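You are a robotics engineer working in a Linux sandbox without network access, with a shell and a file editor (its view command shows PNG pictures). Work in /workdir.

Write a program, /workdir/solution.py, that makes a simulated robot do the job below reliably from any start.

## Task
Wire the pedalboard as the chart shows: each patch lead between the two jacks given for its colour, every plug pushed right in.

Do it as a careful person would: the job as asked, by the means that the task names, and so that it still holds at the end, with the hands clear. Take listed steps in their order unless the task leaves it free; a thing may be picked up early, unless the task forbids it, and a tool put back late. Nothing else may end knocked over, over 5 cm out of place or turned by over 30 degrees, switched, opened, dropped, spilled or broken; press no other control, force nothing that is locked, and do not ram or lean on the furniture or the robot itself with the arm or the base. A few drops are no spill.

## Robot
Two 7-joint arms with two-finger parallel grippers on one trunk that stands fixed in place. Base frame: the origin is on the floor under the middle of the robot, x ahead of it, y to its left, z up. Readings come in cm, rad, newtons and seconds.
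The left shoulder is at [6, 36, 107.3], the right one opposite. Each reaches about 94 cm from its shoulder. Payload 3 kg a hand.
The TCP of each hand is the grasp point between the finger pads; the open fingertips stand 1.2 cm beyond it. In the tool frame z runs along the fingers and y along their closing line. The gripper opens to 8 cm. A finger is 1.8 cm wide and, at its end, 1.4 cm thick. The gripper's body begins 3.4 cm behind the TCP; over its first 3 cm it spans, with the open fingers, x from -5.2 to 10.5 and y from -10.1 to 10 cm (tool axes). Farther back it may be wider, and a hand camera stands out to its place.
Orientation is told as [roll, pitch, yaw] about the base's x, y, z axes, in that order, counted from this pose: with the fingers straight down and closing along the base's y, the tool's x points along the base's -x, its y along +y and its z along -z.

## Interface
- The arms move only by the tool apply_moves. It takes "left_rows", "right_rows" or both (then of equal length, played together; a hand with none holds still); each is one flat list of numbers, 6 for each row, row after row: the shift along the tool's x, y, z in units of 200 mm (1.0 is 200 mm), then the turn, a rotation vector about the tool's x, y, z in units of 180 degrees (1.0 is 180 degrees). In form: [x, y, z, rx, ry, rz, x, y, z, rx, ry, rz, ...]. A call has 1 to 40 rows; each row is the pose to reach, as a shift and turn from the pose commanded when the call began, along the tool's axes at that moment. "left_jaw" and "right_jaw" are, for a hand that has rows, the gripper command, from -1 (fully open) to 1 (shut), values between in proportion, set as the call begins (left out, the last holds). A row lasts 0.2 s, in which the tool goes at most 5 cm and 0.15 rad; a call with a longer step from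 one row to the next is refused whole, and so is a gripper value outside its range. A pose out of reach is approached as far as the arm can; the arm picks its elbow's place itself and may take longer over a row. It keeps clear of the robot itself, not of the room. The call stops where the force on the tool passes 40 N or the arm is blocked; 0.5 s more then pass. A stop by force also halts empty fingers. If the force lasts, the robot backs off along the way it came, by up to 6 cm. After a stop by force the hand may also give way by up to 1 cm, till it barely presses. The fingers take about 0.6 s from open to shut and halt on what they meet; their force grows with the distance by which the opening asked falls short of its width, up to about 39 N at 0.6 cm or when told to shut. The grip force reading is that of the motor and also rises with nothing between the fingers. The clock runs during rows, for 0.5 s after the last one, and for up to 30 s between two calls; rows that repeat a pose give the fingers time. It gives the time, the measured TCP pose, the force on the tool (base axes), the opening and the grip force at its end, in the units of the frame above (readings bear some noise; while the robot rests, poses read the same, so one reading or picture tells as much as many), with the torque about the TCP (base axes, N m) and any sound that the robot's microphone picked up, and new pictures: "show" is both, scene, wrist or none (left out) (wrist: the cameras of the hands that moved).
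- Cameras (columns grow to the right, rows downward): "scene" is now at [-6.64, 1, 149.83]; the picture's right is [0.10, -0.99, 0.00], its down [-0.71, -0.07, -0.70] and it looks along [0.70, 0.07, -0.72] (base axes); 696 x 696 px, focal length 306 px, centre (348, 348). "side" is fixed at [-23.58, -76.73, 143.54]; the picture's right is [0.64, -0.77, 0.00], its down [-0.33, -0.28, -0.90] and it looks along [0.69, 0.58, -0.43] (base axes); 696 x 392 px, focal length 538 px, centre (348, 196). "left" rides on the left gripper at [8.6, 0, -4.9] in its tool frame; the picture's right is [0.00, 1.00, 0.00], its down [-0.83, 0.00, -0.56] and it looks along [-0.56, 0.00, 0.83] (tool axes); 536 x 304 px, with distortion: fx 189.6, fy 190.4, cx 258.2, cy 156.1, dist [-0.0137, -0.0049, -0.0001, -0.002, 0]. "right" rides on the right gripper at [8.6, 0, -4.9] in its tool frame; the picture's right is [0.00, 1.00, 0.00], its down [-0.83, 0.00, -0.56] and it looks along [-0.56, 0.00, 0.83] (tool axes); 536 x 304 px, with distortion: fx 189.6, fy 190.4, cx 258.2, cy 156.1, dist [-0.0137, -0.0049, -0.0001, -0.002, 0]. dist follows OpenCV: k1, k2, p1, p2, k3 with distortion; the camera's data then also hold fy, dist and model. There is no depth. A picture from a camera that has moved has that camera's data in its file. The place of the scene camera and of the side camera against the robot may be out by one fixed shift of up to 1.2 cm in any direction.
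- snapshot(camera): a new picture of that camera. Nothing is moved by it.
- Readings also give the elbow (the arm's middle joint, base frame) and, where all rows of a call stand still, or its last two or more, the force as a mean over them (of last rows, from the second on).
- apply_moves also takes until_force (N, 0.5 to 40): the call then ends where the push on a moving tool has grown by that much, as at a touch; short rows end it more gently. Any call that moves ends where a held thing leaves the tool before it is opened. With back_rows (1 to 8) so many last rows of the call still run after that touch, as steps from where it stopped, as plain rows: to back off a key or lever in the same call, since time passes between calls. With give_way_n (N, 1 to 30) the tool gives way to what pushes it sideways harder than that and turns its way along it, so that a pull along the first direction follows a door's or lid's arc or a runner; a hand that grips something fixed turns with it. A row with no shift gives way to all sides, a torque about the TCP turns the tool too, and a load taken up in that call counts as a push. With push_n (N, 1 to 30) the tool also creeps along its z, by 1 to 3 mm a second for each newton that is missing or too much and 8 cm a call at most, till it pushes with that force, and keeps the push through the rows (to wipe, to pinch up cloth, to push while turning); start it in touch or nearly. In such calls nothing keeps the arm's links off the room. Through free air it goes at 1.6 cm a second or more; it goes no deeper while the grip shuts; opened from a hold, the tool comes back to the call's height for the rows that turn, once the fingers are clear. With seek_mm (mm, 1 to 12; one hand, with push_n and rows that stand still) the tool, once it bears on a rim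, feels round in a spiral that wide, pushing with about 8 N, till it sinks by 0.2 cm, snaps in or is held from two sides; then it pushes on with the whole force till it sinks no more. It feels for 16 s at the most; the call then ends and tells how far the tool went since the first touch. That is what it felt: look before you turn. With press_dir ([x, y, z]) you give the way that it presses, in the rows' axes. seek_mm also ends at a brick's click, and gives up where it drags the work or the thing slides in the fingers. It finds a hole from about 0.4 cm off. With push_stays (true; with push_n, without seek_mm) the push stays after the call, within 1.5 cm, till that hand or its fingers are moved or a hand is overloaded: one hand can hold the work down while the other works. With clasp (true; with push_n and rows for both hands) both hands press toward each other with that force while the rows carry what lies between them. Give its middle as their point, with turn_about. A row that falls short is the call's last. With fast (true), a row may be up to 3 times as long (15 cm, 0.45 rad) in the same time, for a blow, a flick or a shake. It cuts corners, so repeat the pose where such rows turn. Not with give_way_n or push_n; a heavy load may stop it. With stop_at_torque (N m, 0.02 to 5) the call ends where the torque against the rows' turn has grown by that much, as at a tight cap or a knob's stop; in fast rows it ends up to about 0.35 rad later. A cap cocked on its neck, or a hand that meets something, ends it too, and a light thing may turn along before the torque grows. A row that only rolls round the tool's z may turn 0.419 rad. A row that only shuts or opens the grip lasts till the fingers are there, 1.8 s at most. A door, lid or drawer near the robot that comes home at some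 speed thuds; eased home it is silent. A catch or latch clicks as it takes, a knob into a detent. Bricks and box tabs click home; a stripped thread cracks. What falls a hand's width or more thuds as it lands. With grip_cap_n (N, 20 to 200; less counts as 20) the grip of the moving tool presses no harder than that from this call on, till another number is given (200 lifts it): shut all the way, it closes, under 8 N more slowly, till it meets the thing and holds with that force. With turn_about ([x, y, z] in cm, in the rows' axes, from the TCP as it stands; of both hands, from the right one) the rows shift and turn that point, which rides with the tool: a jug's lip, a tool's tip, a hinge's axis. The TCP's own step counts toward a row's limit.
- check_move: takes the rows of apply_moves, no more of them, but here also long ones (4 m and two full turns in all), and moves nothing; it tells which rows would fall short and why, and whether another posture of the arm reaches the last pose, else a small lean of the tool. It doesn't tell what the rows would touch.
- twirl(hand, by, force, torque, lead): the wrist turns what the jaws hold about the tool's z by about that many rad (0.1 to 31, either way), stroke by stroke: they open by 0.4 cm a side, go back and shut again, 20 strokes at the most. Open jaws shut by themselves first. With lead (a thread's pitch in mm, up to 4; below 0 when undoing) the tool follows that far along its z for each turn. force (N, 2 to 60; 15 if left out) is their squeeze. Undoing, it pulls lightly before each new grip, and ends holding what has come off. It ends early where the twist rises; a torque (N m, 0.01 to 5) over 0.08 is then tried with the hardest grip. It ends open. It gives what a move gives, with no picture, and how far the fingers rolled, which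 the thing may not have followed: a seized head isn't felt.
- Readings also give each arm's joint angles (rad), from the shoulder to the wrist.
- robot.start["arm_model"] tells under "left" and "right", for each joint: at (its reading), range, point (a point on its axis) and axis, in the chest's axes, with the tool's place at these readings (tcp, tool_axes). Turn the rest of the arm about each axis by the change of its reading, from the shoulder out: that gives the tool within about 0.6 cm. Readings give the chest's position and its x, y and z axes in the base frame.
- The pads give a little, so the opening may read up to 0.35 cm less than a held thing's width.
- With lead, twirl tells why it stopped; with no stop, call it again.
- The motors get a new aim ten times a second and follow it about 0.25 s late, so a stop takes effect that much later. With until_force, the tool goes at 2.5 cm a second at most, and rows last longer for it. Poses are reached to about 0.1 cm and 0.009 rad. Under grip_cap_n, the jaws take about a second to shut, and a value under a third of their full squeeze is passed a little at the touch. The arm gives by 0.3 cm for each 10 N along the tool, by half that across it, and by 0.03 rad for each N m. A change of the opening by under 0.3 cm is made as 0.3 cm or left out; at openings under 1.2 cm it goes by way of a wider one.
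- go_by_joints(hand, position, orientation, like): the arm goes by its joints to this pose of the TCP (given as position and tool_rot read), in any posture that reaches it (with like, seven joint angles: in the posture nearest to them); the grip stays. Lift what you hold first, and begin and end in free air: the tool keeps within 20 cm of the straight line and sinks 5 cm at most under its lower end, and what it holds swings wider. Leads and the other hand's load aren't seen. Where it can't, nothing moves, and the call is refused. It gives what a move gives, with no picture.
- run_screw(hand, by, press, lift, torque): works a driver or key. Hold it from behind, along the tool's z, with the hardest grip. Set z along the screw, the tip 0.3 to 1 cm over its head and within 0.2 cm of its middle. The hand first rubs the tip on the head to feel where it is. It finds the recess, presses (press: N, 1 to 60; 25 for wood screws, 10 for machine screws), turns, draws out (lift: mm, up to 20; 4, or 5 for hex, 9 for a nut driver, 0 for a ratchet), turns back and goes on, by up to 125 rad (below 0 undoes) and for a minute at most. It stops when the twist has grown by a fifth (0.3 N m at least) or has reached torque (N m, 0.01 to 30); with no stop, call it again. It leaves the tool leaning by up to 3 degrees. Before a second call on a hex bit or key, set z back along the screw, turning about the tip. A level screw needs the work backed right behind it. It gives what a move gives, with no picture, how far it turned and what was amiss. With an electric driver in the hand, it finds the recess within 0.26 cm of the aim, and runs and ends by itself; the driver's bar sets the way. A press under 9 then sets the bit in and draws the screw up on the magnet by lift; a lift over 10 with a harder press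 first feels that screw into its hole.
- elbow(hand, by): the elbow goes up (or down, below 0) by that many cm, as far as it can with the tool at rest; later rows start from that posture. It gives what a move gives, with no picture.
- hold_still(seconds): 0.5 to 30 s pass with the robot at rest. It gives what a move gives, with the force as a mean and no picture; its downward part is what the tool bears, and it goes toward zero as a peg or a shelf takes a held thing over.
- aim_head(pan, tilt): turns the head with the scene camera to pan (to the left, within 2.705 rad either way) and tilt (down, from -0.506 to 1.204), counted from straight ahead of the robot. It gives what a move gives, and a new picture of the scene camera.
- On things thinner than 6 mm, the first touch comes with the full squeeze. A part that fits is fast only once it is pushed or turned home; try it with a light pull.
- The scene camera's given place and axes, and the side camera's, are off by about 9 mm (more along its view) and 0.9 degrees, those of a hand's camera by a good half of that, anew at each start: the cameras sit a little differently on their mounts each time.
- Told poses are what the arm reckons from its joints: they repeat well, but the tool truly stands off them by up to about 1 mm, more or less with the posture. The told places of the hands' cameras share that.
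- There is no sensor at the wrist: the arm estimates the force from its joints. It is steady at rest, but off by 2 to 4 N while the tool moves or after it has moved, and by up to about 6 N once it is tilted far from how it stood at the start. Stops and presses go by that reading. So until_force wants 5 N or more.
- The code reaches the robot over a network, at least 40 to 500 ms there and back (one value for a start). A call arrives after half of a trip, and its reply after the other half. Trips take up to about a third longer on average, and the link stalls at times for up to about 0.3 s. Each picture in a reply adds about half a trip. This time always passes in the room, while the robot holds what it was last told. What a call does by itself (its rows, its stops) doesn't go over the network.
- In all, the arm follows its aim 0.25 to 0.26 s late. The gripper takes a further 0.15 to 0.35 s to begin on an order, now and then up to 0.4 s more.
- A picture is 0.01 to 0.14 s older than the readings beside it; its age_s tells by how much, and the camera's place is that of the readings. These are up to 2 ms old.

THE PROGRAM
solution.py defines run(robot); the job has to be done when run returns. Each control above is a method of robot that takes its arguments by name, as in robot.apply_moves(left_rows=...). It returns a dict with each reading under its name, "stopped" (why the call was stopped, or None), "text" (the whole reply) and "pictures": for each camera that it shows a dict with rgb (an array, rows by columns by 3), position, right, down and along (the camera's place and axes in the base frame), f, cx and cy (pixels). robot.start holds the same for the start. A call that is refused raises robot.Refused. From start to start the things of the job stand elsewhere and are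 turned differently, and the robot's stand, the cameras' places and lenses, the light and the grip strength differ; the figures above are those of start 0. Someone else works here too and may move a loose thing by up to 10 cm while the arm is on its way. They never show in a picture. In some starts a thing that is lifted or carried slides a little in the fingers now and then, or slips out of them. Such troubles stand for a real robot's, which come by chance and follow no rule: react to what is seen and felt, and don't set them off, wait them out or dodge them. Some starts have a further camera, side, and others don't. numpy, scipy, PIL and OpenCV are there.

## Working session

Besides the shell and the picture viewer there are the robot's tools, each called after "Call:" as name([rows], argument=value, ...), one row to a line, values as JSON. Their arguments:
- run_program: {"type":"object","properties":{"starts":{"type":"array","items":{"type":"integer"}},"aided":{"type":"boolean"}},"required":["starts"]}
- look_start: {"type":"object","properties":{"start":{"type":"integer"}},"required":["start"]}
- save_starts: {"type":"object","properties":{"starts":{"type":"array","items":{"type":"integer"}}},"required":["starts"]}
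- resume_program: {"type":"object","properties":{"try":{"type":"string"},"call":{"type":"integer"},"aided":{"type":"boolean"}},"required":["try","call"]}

Start 0 reads:
clock: 0.0
left_position: [40.75, 59.5, 112.08]
left_tool_rot: [0.0, 0.002, -0.002]
left_wrist_force: [0.0, 0.0, 0.0]
left_moment: [0.0, 0.0, 0.0]
left_grip_width: 8.0
left_gripper_force: 0.0
left_joint angles: [-0.581, -0.424, -0.012, 2.379, -0.005, 1.189, -0.59]
left_elbow: [1.39, 33.09, 139.5]
right_position: [44.8, -27.2, 107.26]
right_tool_rot: [0.0, 0.0, 0.0]
right_wrist_force: [0.0, 0.0, 0.0]
right_moment: [0.0, 0.0, 0.0]
right_grip_width: 8.0
right_gripper_force: 0.0
right_joint angles: [0.113, -0.461, 0.103, 2.534, 0.052, 1.068, 0.18]
right_elbow: [-0.79, -35.89, 139.19]
chest position: [-0.01, 0.0, 107.31]
chest axes: [[1.0, -0.0004, 0.0], [0.0004, 1.0, 0.0], [0.0, 0.0, 1.0]]
head pan, tilt: [0.103, 0.798]
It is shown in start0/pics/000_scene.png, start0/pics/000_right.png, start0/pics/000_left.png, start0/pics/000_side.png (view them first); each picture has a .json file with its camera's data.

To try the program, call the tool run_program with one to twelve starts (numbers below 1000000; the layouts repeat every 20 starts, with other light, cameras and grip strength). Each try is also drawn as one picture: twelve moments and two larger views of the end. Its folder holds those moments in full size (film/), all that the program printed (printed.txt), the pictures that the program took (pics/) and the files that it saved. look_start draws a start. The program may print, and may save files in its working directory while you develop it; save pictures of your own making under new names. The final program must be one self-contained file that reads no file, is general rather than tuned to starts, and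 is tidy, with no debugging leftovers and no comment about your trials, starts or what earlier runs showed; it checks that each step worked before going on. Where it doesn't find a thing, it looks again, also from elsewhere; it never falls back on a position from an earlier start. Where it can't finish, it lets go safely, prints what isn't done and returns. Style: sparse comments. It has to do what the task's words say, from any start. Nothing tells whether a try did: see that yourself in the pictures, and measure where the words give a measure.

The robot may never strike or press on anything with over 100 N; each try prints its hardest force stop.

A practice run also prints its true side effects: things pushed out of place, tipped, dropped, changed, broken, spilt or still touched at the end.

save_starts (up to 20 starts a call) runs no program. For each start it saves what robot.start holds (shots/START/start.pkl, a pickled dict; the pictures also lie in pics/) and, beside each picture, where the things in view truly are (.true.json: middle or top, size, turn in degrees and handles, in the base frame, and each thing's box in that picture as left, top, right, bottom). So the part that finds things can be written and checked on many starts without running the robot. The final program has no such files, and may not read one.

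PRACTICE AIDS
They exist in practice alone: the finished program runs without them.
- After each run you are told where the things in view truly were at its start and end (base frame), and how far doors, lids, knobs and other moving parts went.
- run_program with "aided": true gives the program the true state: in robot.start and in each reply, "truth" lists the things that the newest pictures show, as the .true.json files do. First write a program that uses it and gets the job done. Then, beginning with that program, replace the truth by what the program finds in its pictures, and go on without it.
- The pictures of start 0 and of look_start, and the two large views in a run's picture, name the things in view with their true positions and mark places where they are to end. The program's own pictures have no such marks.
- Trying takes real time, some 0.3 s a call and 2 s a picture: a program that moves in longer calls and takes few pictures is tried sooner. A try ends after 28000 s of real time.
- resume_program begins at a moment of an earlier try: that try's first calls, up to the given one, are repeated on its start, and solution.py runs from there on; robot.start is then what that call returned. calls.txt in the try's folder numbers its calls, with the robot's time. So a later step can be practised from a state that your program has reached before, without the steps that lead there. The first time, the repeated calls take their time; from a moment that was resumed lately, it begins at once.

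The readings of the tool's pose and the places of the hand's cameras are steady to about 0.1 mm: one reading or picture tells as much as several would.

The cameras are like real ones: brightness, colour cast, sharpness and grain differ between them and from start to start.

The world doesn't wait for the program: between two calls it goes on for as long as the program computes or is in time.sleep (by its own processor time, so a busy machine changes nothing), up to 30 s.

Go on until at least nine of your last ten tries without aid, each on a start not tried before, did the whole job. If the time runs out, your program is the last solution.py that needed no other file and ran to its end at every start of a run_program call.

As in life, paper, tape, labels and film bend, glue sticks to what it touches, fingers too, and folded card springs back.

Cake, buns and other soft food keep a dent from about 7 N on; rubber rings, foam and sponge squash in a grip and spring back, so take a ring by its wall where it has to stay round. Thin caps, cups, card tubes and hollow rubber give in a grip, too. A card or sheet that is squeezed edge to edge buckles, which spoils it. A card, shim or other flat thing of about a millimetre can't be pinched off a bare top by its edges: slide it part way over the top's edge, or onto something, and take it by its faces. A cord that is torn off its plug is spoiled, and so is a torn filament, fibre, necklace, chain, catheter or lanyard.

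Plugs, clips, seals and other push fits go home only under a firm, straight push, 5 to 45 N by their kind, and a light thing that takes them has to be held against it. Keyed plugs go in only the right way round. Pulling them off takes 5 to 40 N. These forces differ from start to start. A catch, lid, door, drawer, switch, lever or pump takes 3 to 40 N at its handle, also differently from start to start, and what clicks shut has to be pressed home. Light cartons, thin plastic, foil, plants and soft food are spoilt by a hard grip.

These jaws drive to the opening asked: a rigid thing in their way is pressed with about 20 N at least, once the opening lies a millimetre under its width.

```bash
cd /workdir; ls -laR . | head -50; cat start0/pics/*.json; nproc; free -g; python3 -c "import cv2, numpy, scipy, sys; print(cv2.__version__, numpy.__version__, scipy.__version__, sys.version)"
```

```text
.:
total 16
drwxr-xr-x  4 agent agent 4096 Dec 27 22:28 .
drwxr-xr-x 22 root  root  4096 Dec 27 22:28 ..
drwxr-xr-x  2 agent agent 4096 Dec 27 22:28 pics
drwxr-xr-x  3 agent agent 4096 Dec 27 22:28 start0

./pics:
total 8
drwxr-xr-x 2 agent agent 4096 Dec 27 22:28 .
drwxr-xr-x 4 agent agent 4096 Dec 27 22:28 ..

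./start0:
total 12
drwxr-xr-x 3 agent agent 4096 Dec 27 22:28 .
drwxr-xr-x 4 agent agent 4096 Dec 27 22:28 ..
drwxr-xr-x 2 agent agent 4096 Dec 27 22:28 pics

./start0/pics:
total 1656
drwxr-xr-x 2 agent agent   4096 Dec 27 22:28 .
drwxr-xr-x 3 agent agent   4096 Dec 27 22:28 ..
-rw-r--r-- 1 agent agent    275 Jan  1  1970 000_left.json
-rw-r--r-- 1 agent agent 231492 Jan  1  1970 000_left.png
-rw-r--r-- 1 agent agent    274 Jan  1  1970 000_right.json
-rw-r--r-- 1 agent agent 257567 Jan  1  1970 000_right.png
-rw-r--r-- 1 agent agent    194 Jan  1  1970 000_scene.json
-rw-r--r-- 1 agent agent 745042 Jan  1  1970 000_scene.png
-rw-r--r-- 1 agent agent    198 Jan  1  1970 000_side.json
-rw-r--r-- 1 agent agent 430833 Jan  1  1970 000_side.png
{"position": [32.17, 59.48, 117.01], "right": [0.0017, 1.0, -0.0015], "down": [0.8269, -0.0005, 0.5623], "along": [0.5623, -0.0023, -0.8269], "f": 189.6, "cx": 258.2, "cy": 156.1, "fy": 190.4, "dist": [-0.0137, -0.0049, -0.0001, -0.002, 0], "model": "radial", "age_s": 0.122}{"position": [36.23, -27.15, 112.18], "right": [0.0011, 1.0, -0.0009], "down": [0.826, -0.0003, 0.5637], "along": [0.5637, -0.0014, -0.826], "f": 189.6, "cx": 258.2, "cy": 156.1, "fy": 190.4, "dist": [-0.0137, -0.0049, -0.0001, -0.002, 0], "model": "radial", "age_s": 0.103}{"position": [-6.64, 1.0, 149.83], "right": [0.1017, -0.9948, 0.0], "down": [-0.7117, -0.0728, -0.6987], "along": [0.6951, 0.0711, -0.7154], "f": 306.2, "cx": 348.0, "cy": 348.0, "age_s": 0.091}{"position": [-23.58, -76.73, 143.54], "right": [0.6409, -0.7676, 0.0], "down": [-0.3313, -0.2766, -0.9021], "along": [0.6925, 0.5781, -0.4315], "f": 538.5, "cx": 348.0, "cy": 196.0, "age_s": 0.092}2
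               total        used        free      shared  buff/cache   available
Mem:               3           0           3           0           0           3
Swap:              0           0           0
4.12.0 2.3.5 1.16.1 3.13.15 (main, Aug  5 2026, 12:25:43) [GCC 15.3.0]
```

View /workdir/start0/pics/000_scene.png

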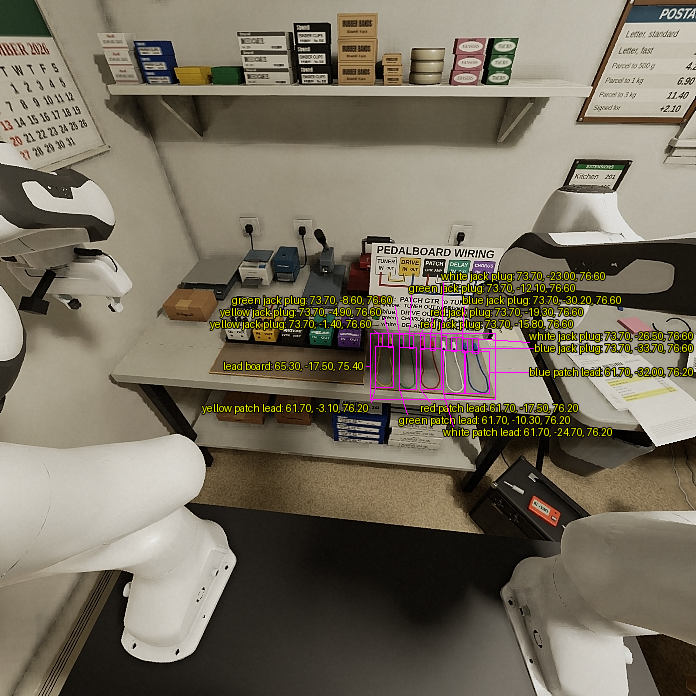

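View /workdir/start0/pics/000_right.png

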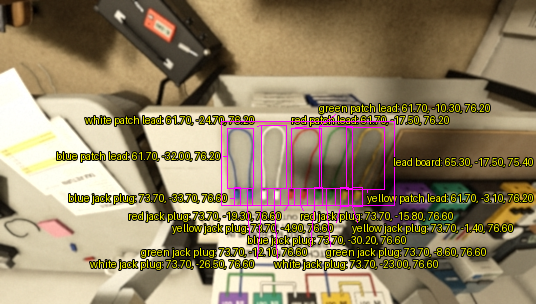

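View /workdir/start0/pics/000_left.png

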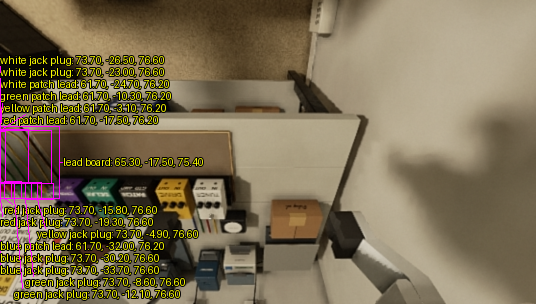

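View /workdir/start0/pics/000_side.png

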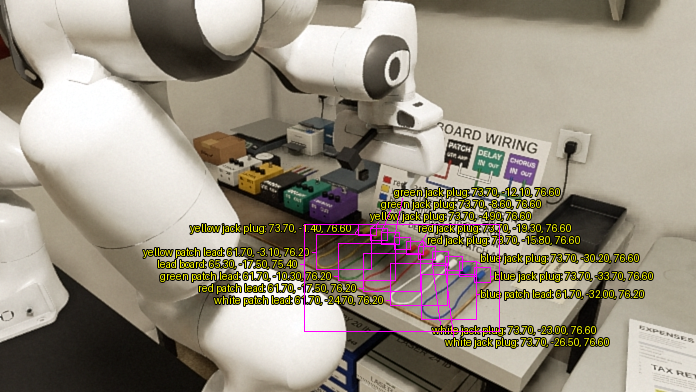

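Call:
save_starts(starts=[0,1,2,3,4,5,6,7,8,9,10,11,12,13,14,15,16,17,18,19])

```text
shots/0: start.pkl, pics/000_scene.true.json, pics/000_right.true.json, pics/000_left.true.json, pics/000_side.true.json
shots/1: start.pkl, pics/000_scene.true.json, pics/000_right.true.json, pics/000_left.true.json, pics/000_side.true.json
shots/2: start.pkl, pics/000_scene.true.json, pics/000_right.true.json, pics/000_left.true.json, pics/000_side.true.json
shots/3: start.pkl, pics/000_scene.true.json, pics/000_right.true.json, pics/000_left.true.json, pics/000_side.true.json
shots/4: start.pkl, pics/000_scene.true.json, pics/000_right.true.json, pics/000_left.true.json, pics/000_side.true.json
shots/5: start.pkl, pics/000_scene.true.json, pics/000_right.true.json, pics/000_left.true.json, pics/000_side.true.json
shots/6: start.pkl, pics/000_scene.true.json, pics/000_right.true.json, pics/000_left.true.json, pics/000_side.true.json
shots/7: start.pkl, pics/000_scene.true.json, pics/000_right.true.json, pics/000_left.true.json, pics/000_side.true.json
shots/8: start.pkl, pics/000_scene.true.json, pics/000_right.true.json, pics/000_left.true.json, pics/000_side.true.json
shots/9: start.pkl, pics/000_scene.true.json, pics/000_right.true.json, pics/000_left.true.json, pics/000_side.true.json
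shots/10: start.pkl, pics/000_scene.true.json, pics/000_right.true.json, pics/000_left.true.json, pics/000_side.true.json
shots/11: start.pkl, pics/000_scene.true.json, pics/000_right.true.json, pics/000_left.true.json, pics/000_side.true.json
shots/12: start.pkl, pics/000_scene.true.json, pics/000_right.true.json, pics/000_left.true.json, pics/000_side.true.json
shots/13: start.pkl, pics/000_scene.true.json, pics/000_right.true.json, pics/000_left.true.json, pics/000_side.true.json
shots/14: start.pkl, pics/000_scene.true.json, pics/000_right.true.json, pics/000_left.true.json, pics/000_side.true.json
shots/15: start.pkl, pics/000_scene.true.json, pics/000_right.true.json, pics/000_left.true.json, pics/000_side.true.json
shots/16: start.pkl, pics/000_scene.true.json, pics/000_right.true.json, pics/000_left.true.json, pics/000_side.true.json
shots/17: start.pkl, pics/000_scene.true.json, pics/000_right.true.json, pics/000_left.true.json, pics/000_side.true.json
shots/18: start.pkl, pics/000_scene.true.json, pics/000_right.true.json, pics/000_left.true.json, pics/000_side.true.json
shots/19: start.pkl, pics/000_scene.true.json, pics/000_right.true.json, pics/000_left.true.json, pics/000_side.true.json
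```

```bash
cd /workdir; ls shots/0 shots/0/pics; python3 -c "
import pickle, json
s=pickle.load(open('shots/0/start.pkl','rb'))
for k,v in s.items():
    if k=='pictures':
        for c,p in v.items(): print(c,{a:(b if a!='rgb' else b.shape) for a,b in p.items()})
    else: print(k,':',v)
"; cat shots/0/pics/000_scene.true.json
```

```text
shots/0:
pics
start.pkl

shots/0/pics:
000_left.json
000_left.png
000_left.true.json
000_right.json
000_right.png
000_right.true.json
000_scene.json
000_scene.png
000_scene.true.json
000_side.json
000_side.png
000_side.true.json
stopped : None
text : clock: 0.0
left_position: [40.75, 59.5, 112.08]
left_tool_rot: [0.0, 0.002, -0.002]
left_wrist_force: [0.0, 0.0, 0.0]
left_moment: [0.0, 0.0, 0.0]
left_grip_width: 8.0
left_gripper_force: 0.0
left_joint angles: [-0.581, -0.424, -0.012, 2.379, -0.005, 1.189, -0.59]
left_elbow: [1.39, 33.09, 139.5]
right_position: [44.8, -27.2, 107.26]
right_tool_rot: [0.0, 0.0, 0.0]
right_wrist_force: [0.0, 0.0, 0.0]
right_moment: [0.0, 0.0, 0.0]
right_grip_width: 8.0
right_gripper_force: 0.0
right_joint angles: [0.113, -0.461, 0.103, 2.534, 0.052, 1.068, 0.18]
right_elbow: [-0.79, -35.89, 139.19]
chest position: [-0.01, 0.0, 107.31]
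chest axes: [[1.0, -0.0004, 0.0], [0.0004, 1.0, 0.0], [0.0, 0.0, 1.0]]
head pan, tilt: [0.103, 0.798]
clock : 0.0
left_position : [40.75, 59.5, 112.08]
left_tool_rot : [0.0, 0.002, -0.002]
left_wrist_force : [0.0, 0.0, 0.0]
left_moment : [0.0, 0.0, 0.0]
left_grip_width : 8.0
left_gripper_force : 0.0
left_joint angles : [-0.581, -0.424, -0.012, 2.379, -0.005, 1.189, -0.59]
left_elbow : [1.39, 33.09, 139.5]
right_position : [44.8, -27.2, 107.26]
right_tool_rot : [0.0, 0.0, 0.0]
right_wrist_force : [0.0, 0.0, 0.0]
right_moment : [0.0, 0.0, 0.0]
right_grip_width : 8.0
right_gripper_force : 0.0
right_joint angles : [0.113, -0.461, 0.103, 2.534, 0.052, 1.068, 0.18]
right_elbow : [-0.79, -35.89, 139.19]
chest position : [-0.01, 0.0, 107.31]
chest axes : [[1.0, -0.0004, 0.0], [0.0004, 1.0, 0.0], [0.0, 0.0, 1.0]]
head pan, tilt : [0.103, 0.798]
scene {'position': array([ -6.64,   1.  , 149.83]), 'right': array([ 0.1017, -0.9948,  0.    ]), 'down': array([-0.7117, -0.0728, -0.6987]), 'along': array([ 0.6951,  0.0711, -0.7154]), 'f': 306.2, 'cx': 348.0, 'cy': 348.0, 'age_s': 0.091, 'rgb': (696, 696, 3)}
right {'position': array([ 36.23, -27.15, 112.18]), 'right': array([ 1.1e-03,  1.0e+00, -9.0e-04]), 'down': array([ 8.260e-01, -3.000e-04,  5.637e-01]), 'along': array([ 0.5637, -0.0014, -0.826 ]), 'f': 189.6, 'cx': 258.2, 'cy': 156.1, 'fy': 190.4, 'dist': array([-0.0137, -0.0049, -0.0001, -0.002 ,  0.    ]), 'model': 'radial', 'age_s': 0.103, 'rgb': (304, 536, 3)}
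left {'position': array([ 32.17,  59.48, 117.01]), 'right': array([ 0.0017,  1.    , -0.0015]), 'down': array([ 8.269e-01, -5.000e-04,  5.623e-01]), 'along': array([ 0.5623, -0.0023, -0.8269]), 'f': 189.6, 'cx': 258.2, 'cy': 156.1, 'fy': 190.4, 'dist': array([-0.0137, -0.0049, -0.0001, -0.002 ,  0.    ]), 'model': 'radial', 'age_s': 0.122, 'rgb': (304, 536, 3)}
side {'position': array([-23.58, -76.73, 143.54]), 'right': array([ 0.6409, -0.7676,  0.    ]), 'down': array([-0.3313, -0.2766, -0.9021]), 'along': array([ 0.6925,  0.5781, -0.4315]), 'f': 538.5, 'cx': 348.0, 'cy': 196.0, 'age_s': 0.092, 'rgb': (392, 696, 3)}
arm_model : {'left': {'at': [-0.58137, -0.42499, -0.01204, 2.37906, -0.00541, 1.18909, -0.59079], 'range': [[-2.86234, 2.86234], [-1.72788, 1.72788], [-2.86234, 2.86234], [0.10472, 3.03687], [-2.86234, 2.86234], [-0.57596, 3.12414], [-3.64774, 2.07694]], 'point': [[6.0, 36.0, 0.0], [6.0, 36.0, 0.0], [-4.89, 28.85, 28.79], [1.34, 33.06, 32.19], [33.47, 54.63, 25.48], [33.47, 54.63, 25.48], [40.76, 59.52, 14.77]], 'axis': [[0.0, 0.0, -1.0], [-0.5492, 0.8357, 0.0], [0.3445, 0.2264, -0.9111], [-0.5582, 0.8297, -0.0049], [-0.7705, -0.5162, 0.374], [-0.5565, 0.8308, 0.0001], [0.0014, 0.0007, 1.0]], 'slides': [False, False, False, False, False, False, False], 'tcp': [40.75, 59.51, 4.77], 'tool_axes': [[-1.0, 0.0006, 0.0014], [0.0006, 1.0, -0.0007], [-0.0014, -0.0007, -1.0]]}, 'right': {'at': [0.11345, -0.46129, 0.10263, 2.53352, 0.05201, 1.06779, 0.18047], 'range': [[-2.86234, 2.86234], [-1.72788, 1.72788], [-2.86234, 2.86234], [0.10472, 3.03687], [-2.86234, 2.86234], [-0.57596, 3.12414], [-3.64774, 2.07694]], 'point': [[6.0, -36.0, 0.0], [6.0, -36.0, 0.0], [-7.97, -37.59, 28.3], [-0.77, -35.92, 31.95], [36.16, -28.75, 20.66], [36.16, -28.75, 20.66], [44.82, -27.18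, 9.96]], 'axis': [[0.0, 0.0, 1.0], [-0.1132, 0.9936, 0.0], [-0.4422, -0.0504, 0.8955], [-0.2037, 0.978, -0.0456], [0.862, 0.1571, -0.482], [-0.1793, 0.9838, -0.0001], [0.0001, -0.0001, -1.0]], 'slides': [False, False, False, False, False, False, False], 'tcp': [44.82, -27.18, -0.04], 'tool_axes': [[-1.0, 0.0002, -0.0001], [0.0002, 1.0, -0.0001], [0.0001, -0.0001, -1.0]]}}
{"time_s": 0.0, "things": [{"name": "red patch lead", "centre": [61.7, -17.5, 76.2], "corners": [[70.6, -19.3, 76.6], [70.6, -15.8, 76.6], [54.7, -15.3, 76.1], [54.7, -19.0, 76.1]], "top_z": 76.6, "box": [420, 348, 441, 389]}, {"name": "red jack plug", "centre": [73.7, -15.8, 76.6], "size": [1.4, 1.4, 6.7], "yaw": -90.0, "tilt": 90, "foot_top_z": [75.9, 77.3], "box": [420, 335, 424, 349]}, {"name": "red jack plug", "centre": [73.7, -19.3, 76.6], "size": [1.4, 1.4, 6.7], "yaw": -90.0, "tilt": 90, "foot_top_z": [75.9, 77.3], "box": [430, 336, 435, 350]}, {"name": "yellow patch lead", "centre": [61.7, -3.1, 76.2], "corners": [[54.3, -5.0, 76.1], [70.6, -4.9, 76.6], [70.6, -1.4, 76.6], [54.4, -1.5, 76.1]], "top_z": 76.6, "box": [375, 346, 393, 387]}, {"name": "yellow jack plug", "centre": [73.7, -1.4, 76.6], "size": [1.4, 1.4, 6.7], "yaw": -90.0, "tilt": 90, "foot_top_z": [75.9, 77.3], "box": [378, 333, 382, 346]}, {"name": "yellow jack plug", "centre": [73.7, -4.9, 76.6], "size": [1.4, 1.4, 6.7], "yaw": -90.0, "tilt": 90, "foot_top_z": [75.9, 77.3], "box": [388, 333, 392, 347]}, {"name": "blue patch lead", "centre": [61.7, -32.0, 76.2], "corners": [[70.6, -33.7, 76.6], [70.6, -30.2, 76.6], [55.0, -30.1, 76.1], [54.3, -33.7, 76.1]], "top_z": 76.6, "box": [465, 351, 489, 393]}, {"name": "blue jack plug", "centre": [73.7, -30.2, 76.6], "size": [1.4, 1.4, 6.7], "yaw": -90.0, "tilt": 90, "foot_top_z": [75.9, 77.3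], "box": [462, 338, 467, 352]}, {"name": "blue jack plug", "centre": [73.7, -33.7, 76.6], "size": [1.4, 1.4, 6.7], "yaw": -90.0, "tilt": 90, "foot_top_z": [75.9, 77.3], "box": [472, 338, 478, 353]}, {"name": "green patch lead", "centre": [61.7, -10.3, 76.2], "corners": [[54.0, -11.6, 76.1], [70.6, -12.1, 76.6], [70.6, -8.6, 76.6], [53.8, -8.9, 76.1]], "top_z": 76.6, "box": [399, 347, 416, 389]}, {"name": "green jack plug", "centre": [73.7, -8.6, 76.6], "size": [1.4, 1.4, 6.7], "yaw": -90.0, "tilt": 90, "foot_top_z": [75.9, 77.3], "box": [399, 334, 403, 347]}, {"name": "green jack plug", "centre": [73.7, -12.1, 76.6], "size": [1.4, 1.4, 6.7], "yaw": -90.0, "tilt": 90, "foot_top_z": [75.9, 77.3], "box": [409, 335, 413, 348]}, {"name": "white patch lead", "centre": [61.7, -24.7, 76.2], "corners": [[54.0, -26.0, 76.1], [70.6, -26.5, 76.6], [70.6, -23.0, 76.6], [53.8, -23.3, 76.1]], "top_z": 76.6, "box": [443, 350, 464, 393]}, {"name": "white jack plug", "centre": [73.7, -23.0, 76.6], "size": [1.4, 1.4, 6.7], "yaw": -90.0, "tilt": 90, "foot_top_z": [75.9, 77.3], "box": [441, 336, 446, 350]}, {"name": "white jack plug", "centre": [73.7, -26.5, 76.6], "size": [1.4, 1.4, 6.7], "yaw": -90.0, "tilt": 90, "foot_top_z": [75.9, 77.3], "box": [451, 337, 456, 351]}, {"name": "lead board", "centre": [65.3, -17.5, 75.4], "size": [37.0, 25.0, 0.9], "yaw": -90.0, "tilt": 0, "foot_top_z": [75.0, 75.9], "box": [370, 333, 495, 399]}]}
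```

```bash
cd /workdir; mkdir -p v; python3 -c "
import cv2, numpy as np, pickle, json
ims=[]
for i in range(20):
    s=pickle.load(open(f'shots/{i}/start.pkl','rb'))
    im=s['pictures']['scene']['rgb'][:,:,::-1]
    ims.append(im[200:440,130:570])
    t=json.load(open(f'shots/{i}/pics/000_scene.true.json'))['things']
    lb=[x for x in t if x['name']=='lead board']
    print(i,list(s['pictures']),s['left_position'],s['right_position'],s['head pan, tilt'],[(x['centre'],x['size'],x['yaw']) for x in lb], set(x['name'] for x in t if 'plug' not in x['name']))
for k in range(2):
    rows=[np.hstack(ims[k*10+j*2:k*10+j*2+2]) for j in range(5)]
    cv2.imwrite(f'v/all{k}.png',cv2.resize(np.vstack(rows),None,fx=1.5,fy=1.5,interpolation=cv2.INTER_CUBIC))
s=pickle.load(open(f'shots/0/start.pkl','rb'))
cv2.imwrite('v/a.png',cv2.resize(s['pictures']['scene']['rgb'][220:420,190:520,::-1],None,fx=4,fy=4,interpolation=cv2.INTER_CUBIC))
cv2.imwrite('v/b.png',cv2.resize(s['pictures']['side']['rgb'][100:350,180:580,::-1],None,fx=3,fy=3,interpolation=cv2.INTER_CUBIC))
"
```

```text
0 ['scene', 'right', 'left', 'side'] [40.75, 59.5, 112.08] [44.8, -27.2, 107.26] [0.103, 0.798] [([65.3, -17.5, 75.4], [37.0, 25.0, 0.9], -90.0)] {'green patch lead', 'white patch lead', 'yellow patch lead', 'blue patch lead', 'red patch lead', 'lead board'}
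1 ['scene', 'right', 'left', 'side'] [62.64, 12.69, 109.91] [42.18, -36.32, 105.18] [-0.086, 0.714] [] {'green patch lead', 'white patch lead', 'pedalboard', 'yellow patch lead', 'blue patch lead', 'red patch lead'}
2 ['scene', 'right', 'left', 'side'] [51.47, 17.01, 108.76] [45.79, -26.73, 109.3] [-0.12, 0.581] [] {'green patch lead', 'white patch lead', 'yellow patch lead', 'blue patch lead', 'wiring board', 'red patch lead'}
3 ['scene', 'right', 'left', 'side'] [59.48, 23.77, 112.79] [45.51, -25.65, 105.4] [0.028, 0.84] [] {'green patch lead', 'white patch lead', 'pedalboard', 'yellow patch lead', 'blue patch lead', 'red patch lead'}
4 ['scene', 'right', 'left', 'side'] [55.09, 2.3, 109.99] [50.13, -41.56, 110.46] [-0.23, 0.604] [] {'green patch lead', 'white patch lead', 'pedalboard', 'yellow patch lead', 'blue patch lead', 'red patch lead'}
5 ['scene', 'right', 'left', 'side'] [48.51, -0.07, 110.93] [50.51, -37.97, 106.03] [-0.14, 0.773] [([65.3, -27.5, 75.4], [37.0, 25.0, 0.9], -90.0)] {'green patch lead', 'white patch lead', 'yellow patch lead', 'blue patch lead', 'red patch lead', 'lead board'}
6 ['scene', 'right', 'left', 'side'] [40.69, 5.53, 107.73] [41.58, -30.41, 110.13] [-0.145, 0.653] [([56.5, -17.4, 75.4], [37.0, 25.0, 0.9], -90.0)] {'green patch lead', 'white patch lead', 'yellow patch lead', 'blue patch lead', 'red patch lead', 'lead board'}
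7 ['scene', 'right', 'left', 'side'] [52.15, 12.49, 105.41] [42.39, -32.71, 107.67] [0.002, 0.908] [] {'green patch lead', 'white patch lead', 'pedalboard', 'yellow patch lead', 'blue patch lead', 'red patch lead'}
8 ['scene', 'right', 'left', 'side'] [40.49, 6.83, 112.08] [52.8, -45.02, 112.68] [-0.11, 0.693] [([65.3, -27.5, 75.4], [37.0, 25.0, 0.9], -90.0)] {'green patch lead', 'white patch lead', 'yellow patch lead', 'blue patch lead', 'red patch lead', 'lead board'}
9 ['scene', 'right', 'left', 'side'] [58.83, 23.36, 103.32] [66.39, -21.38, 105.01] [0.019, 0.737] [([75.3, -7.5, 75.4], [37.0, 25.0, 0.9], -90.0)] {'green patch lead', 'white patch lead', 'yellow patch lead', 'blue patch lead', 'red patch lead', 'lead board'}
10 ['scene', 'right', 'left', 'side'] [66.83, 10.09, 113.1] [45.93, -37.97, 105.64] [-0.244, 0.805] [] {'green patch lead', 'white patch lead', 'pedalboard', 'yellow patch lead', 'blue patch lead', 'red patch lead'}
11 ['scene', 'right', 'left', 'side'] [48.5, 20.35, 105.92] [54.49, -29.63, 113.46] [0.059, 0.855] [] {'green patch lead', 'white patch lead', 'pedalboard', 'yellow patch lead', 'blue patch lead', 'red patch lead'}
12 ['scene', 'right', 'left', 'side'] [40.53, 6.51, 111.19] [57.48, -39.84, 104.68] [-0.12, 0.674] [([65.3, -22.5, 75.4], [37.0, 25.0, 0.9], -90.0)] {'green patch lead', 'white patch lead', 'yellow patch lead', 'blue patch lead', 'red patch lead', 'lead board'}
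13 ['scene', 'right', 'left', 'side'] [59.54, 17.21, 113.79] [54.13, -34.19, 109.41] [0.044, 0.977] [] {'green patch lead', 'white patch lead', 'pedalboard', 'yellow patch lead', 'blue patch lead', 'red patch lead'}
14 ['scene', 'right', 'left', 'side'] [61.66, 13.92, 111.04] [49.48, -31.16, 106.86] [-0.072, 0.693] [] {'green patch lead', 'white patch lead', 'pedalboard', 'yellow patch lead', 'blue patch lead', 'red patch lead'}
15 ['scene', 'right', 'left', 'side'] [49.75, 13.13, 105.54] [45.2, -25.01, 108.24] [0.068, 0.969] [] {'green patch lead', 'white patch lead', 'yellow patch lead', 'blue patch lead', 'wiring board', 'red patch lead'}
16 ['scene', 'right', 'left', 'side'] [41.83, 57.91, 112.34] [51.15, -34.39, 104.62] [-0.106, 0.679] [] {'green patch lead', 'white patch lead', 'yellow patch lead', 'blue patch lead', 'red patch lead', 'red electric guitar'}
17 ['scene', 'right', 'left', 'side'] [33.27, 4.63, 111.85] [38.76, -36.09, 104.99] [-0.15, 0.796] [([65.8, -28.0, 75.4], [37.0, 25.0, 0.9], -89.0)] {'green patch lead', 'white patch lead', 'yellow patch lead', 'blue patch lead', 'red patch lead', 'lead board'}
18 ['scene', 'right', 'left', 'side'] [50.92, 16.78, 112.95] [56.64, -36.31, 109.07] [0.005, 0.885] [] {'green patch lead', 'white patch lead', 'yellow patch lead', 'blue patch lead', 'wiring chart', 'red patch lead'}
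19 ['scene', 'right', 'left', 'side'] [58.2, 2.31, 108.57] [46.41, -39.32, 107.46] [-0.218, 0.686] [] {'green patch lead', 'white patch lead', 'pedalboard', 'yellow patch lead', 'blue patch lead', 'red patch lead'}
```

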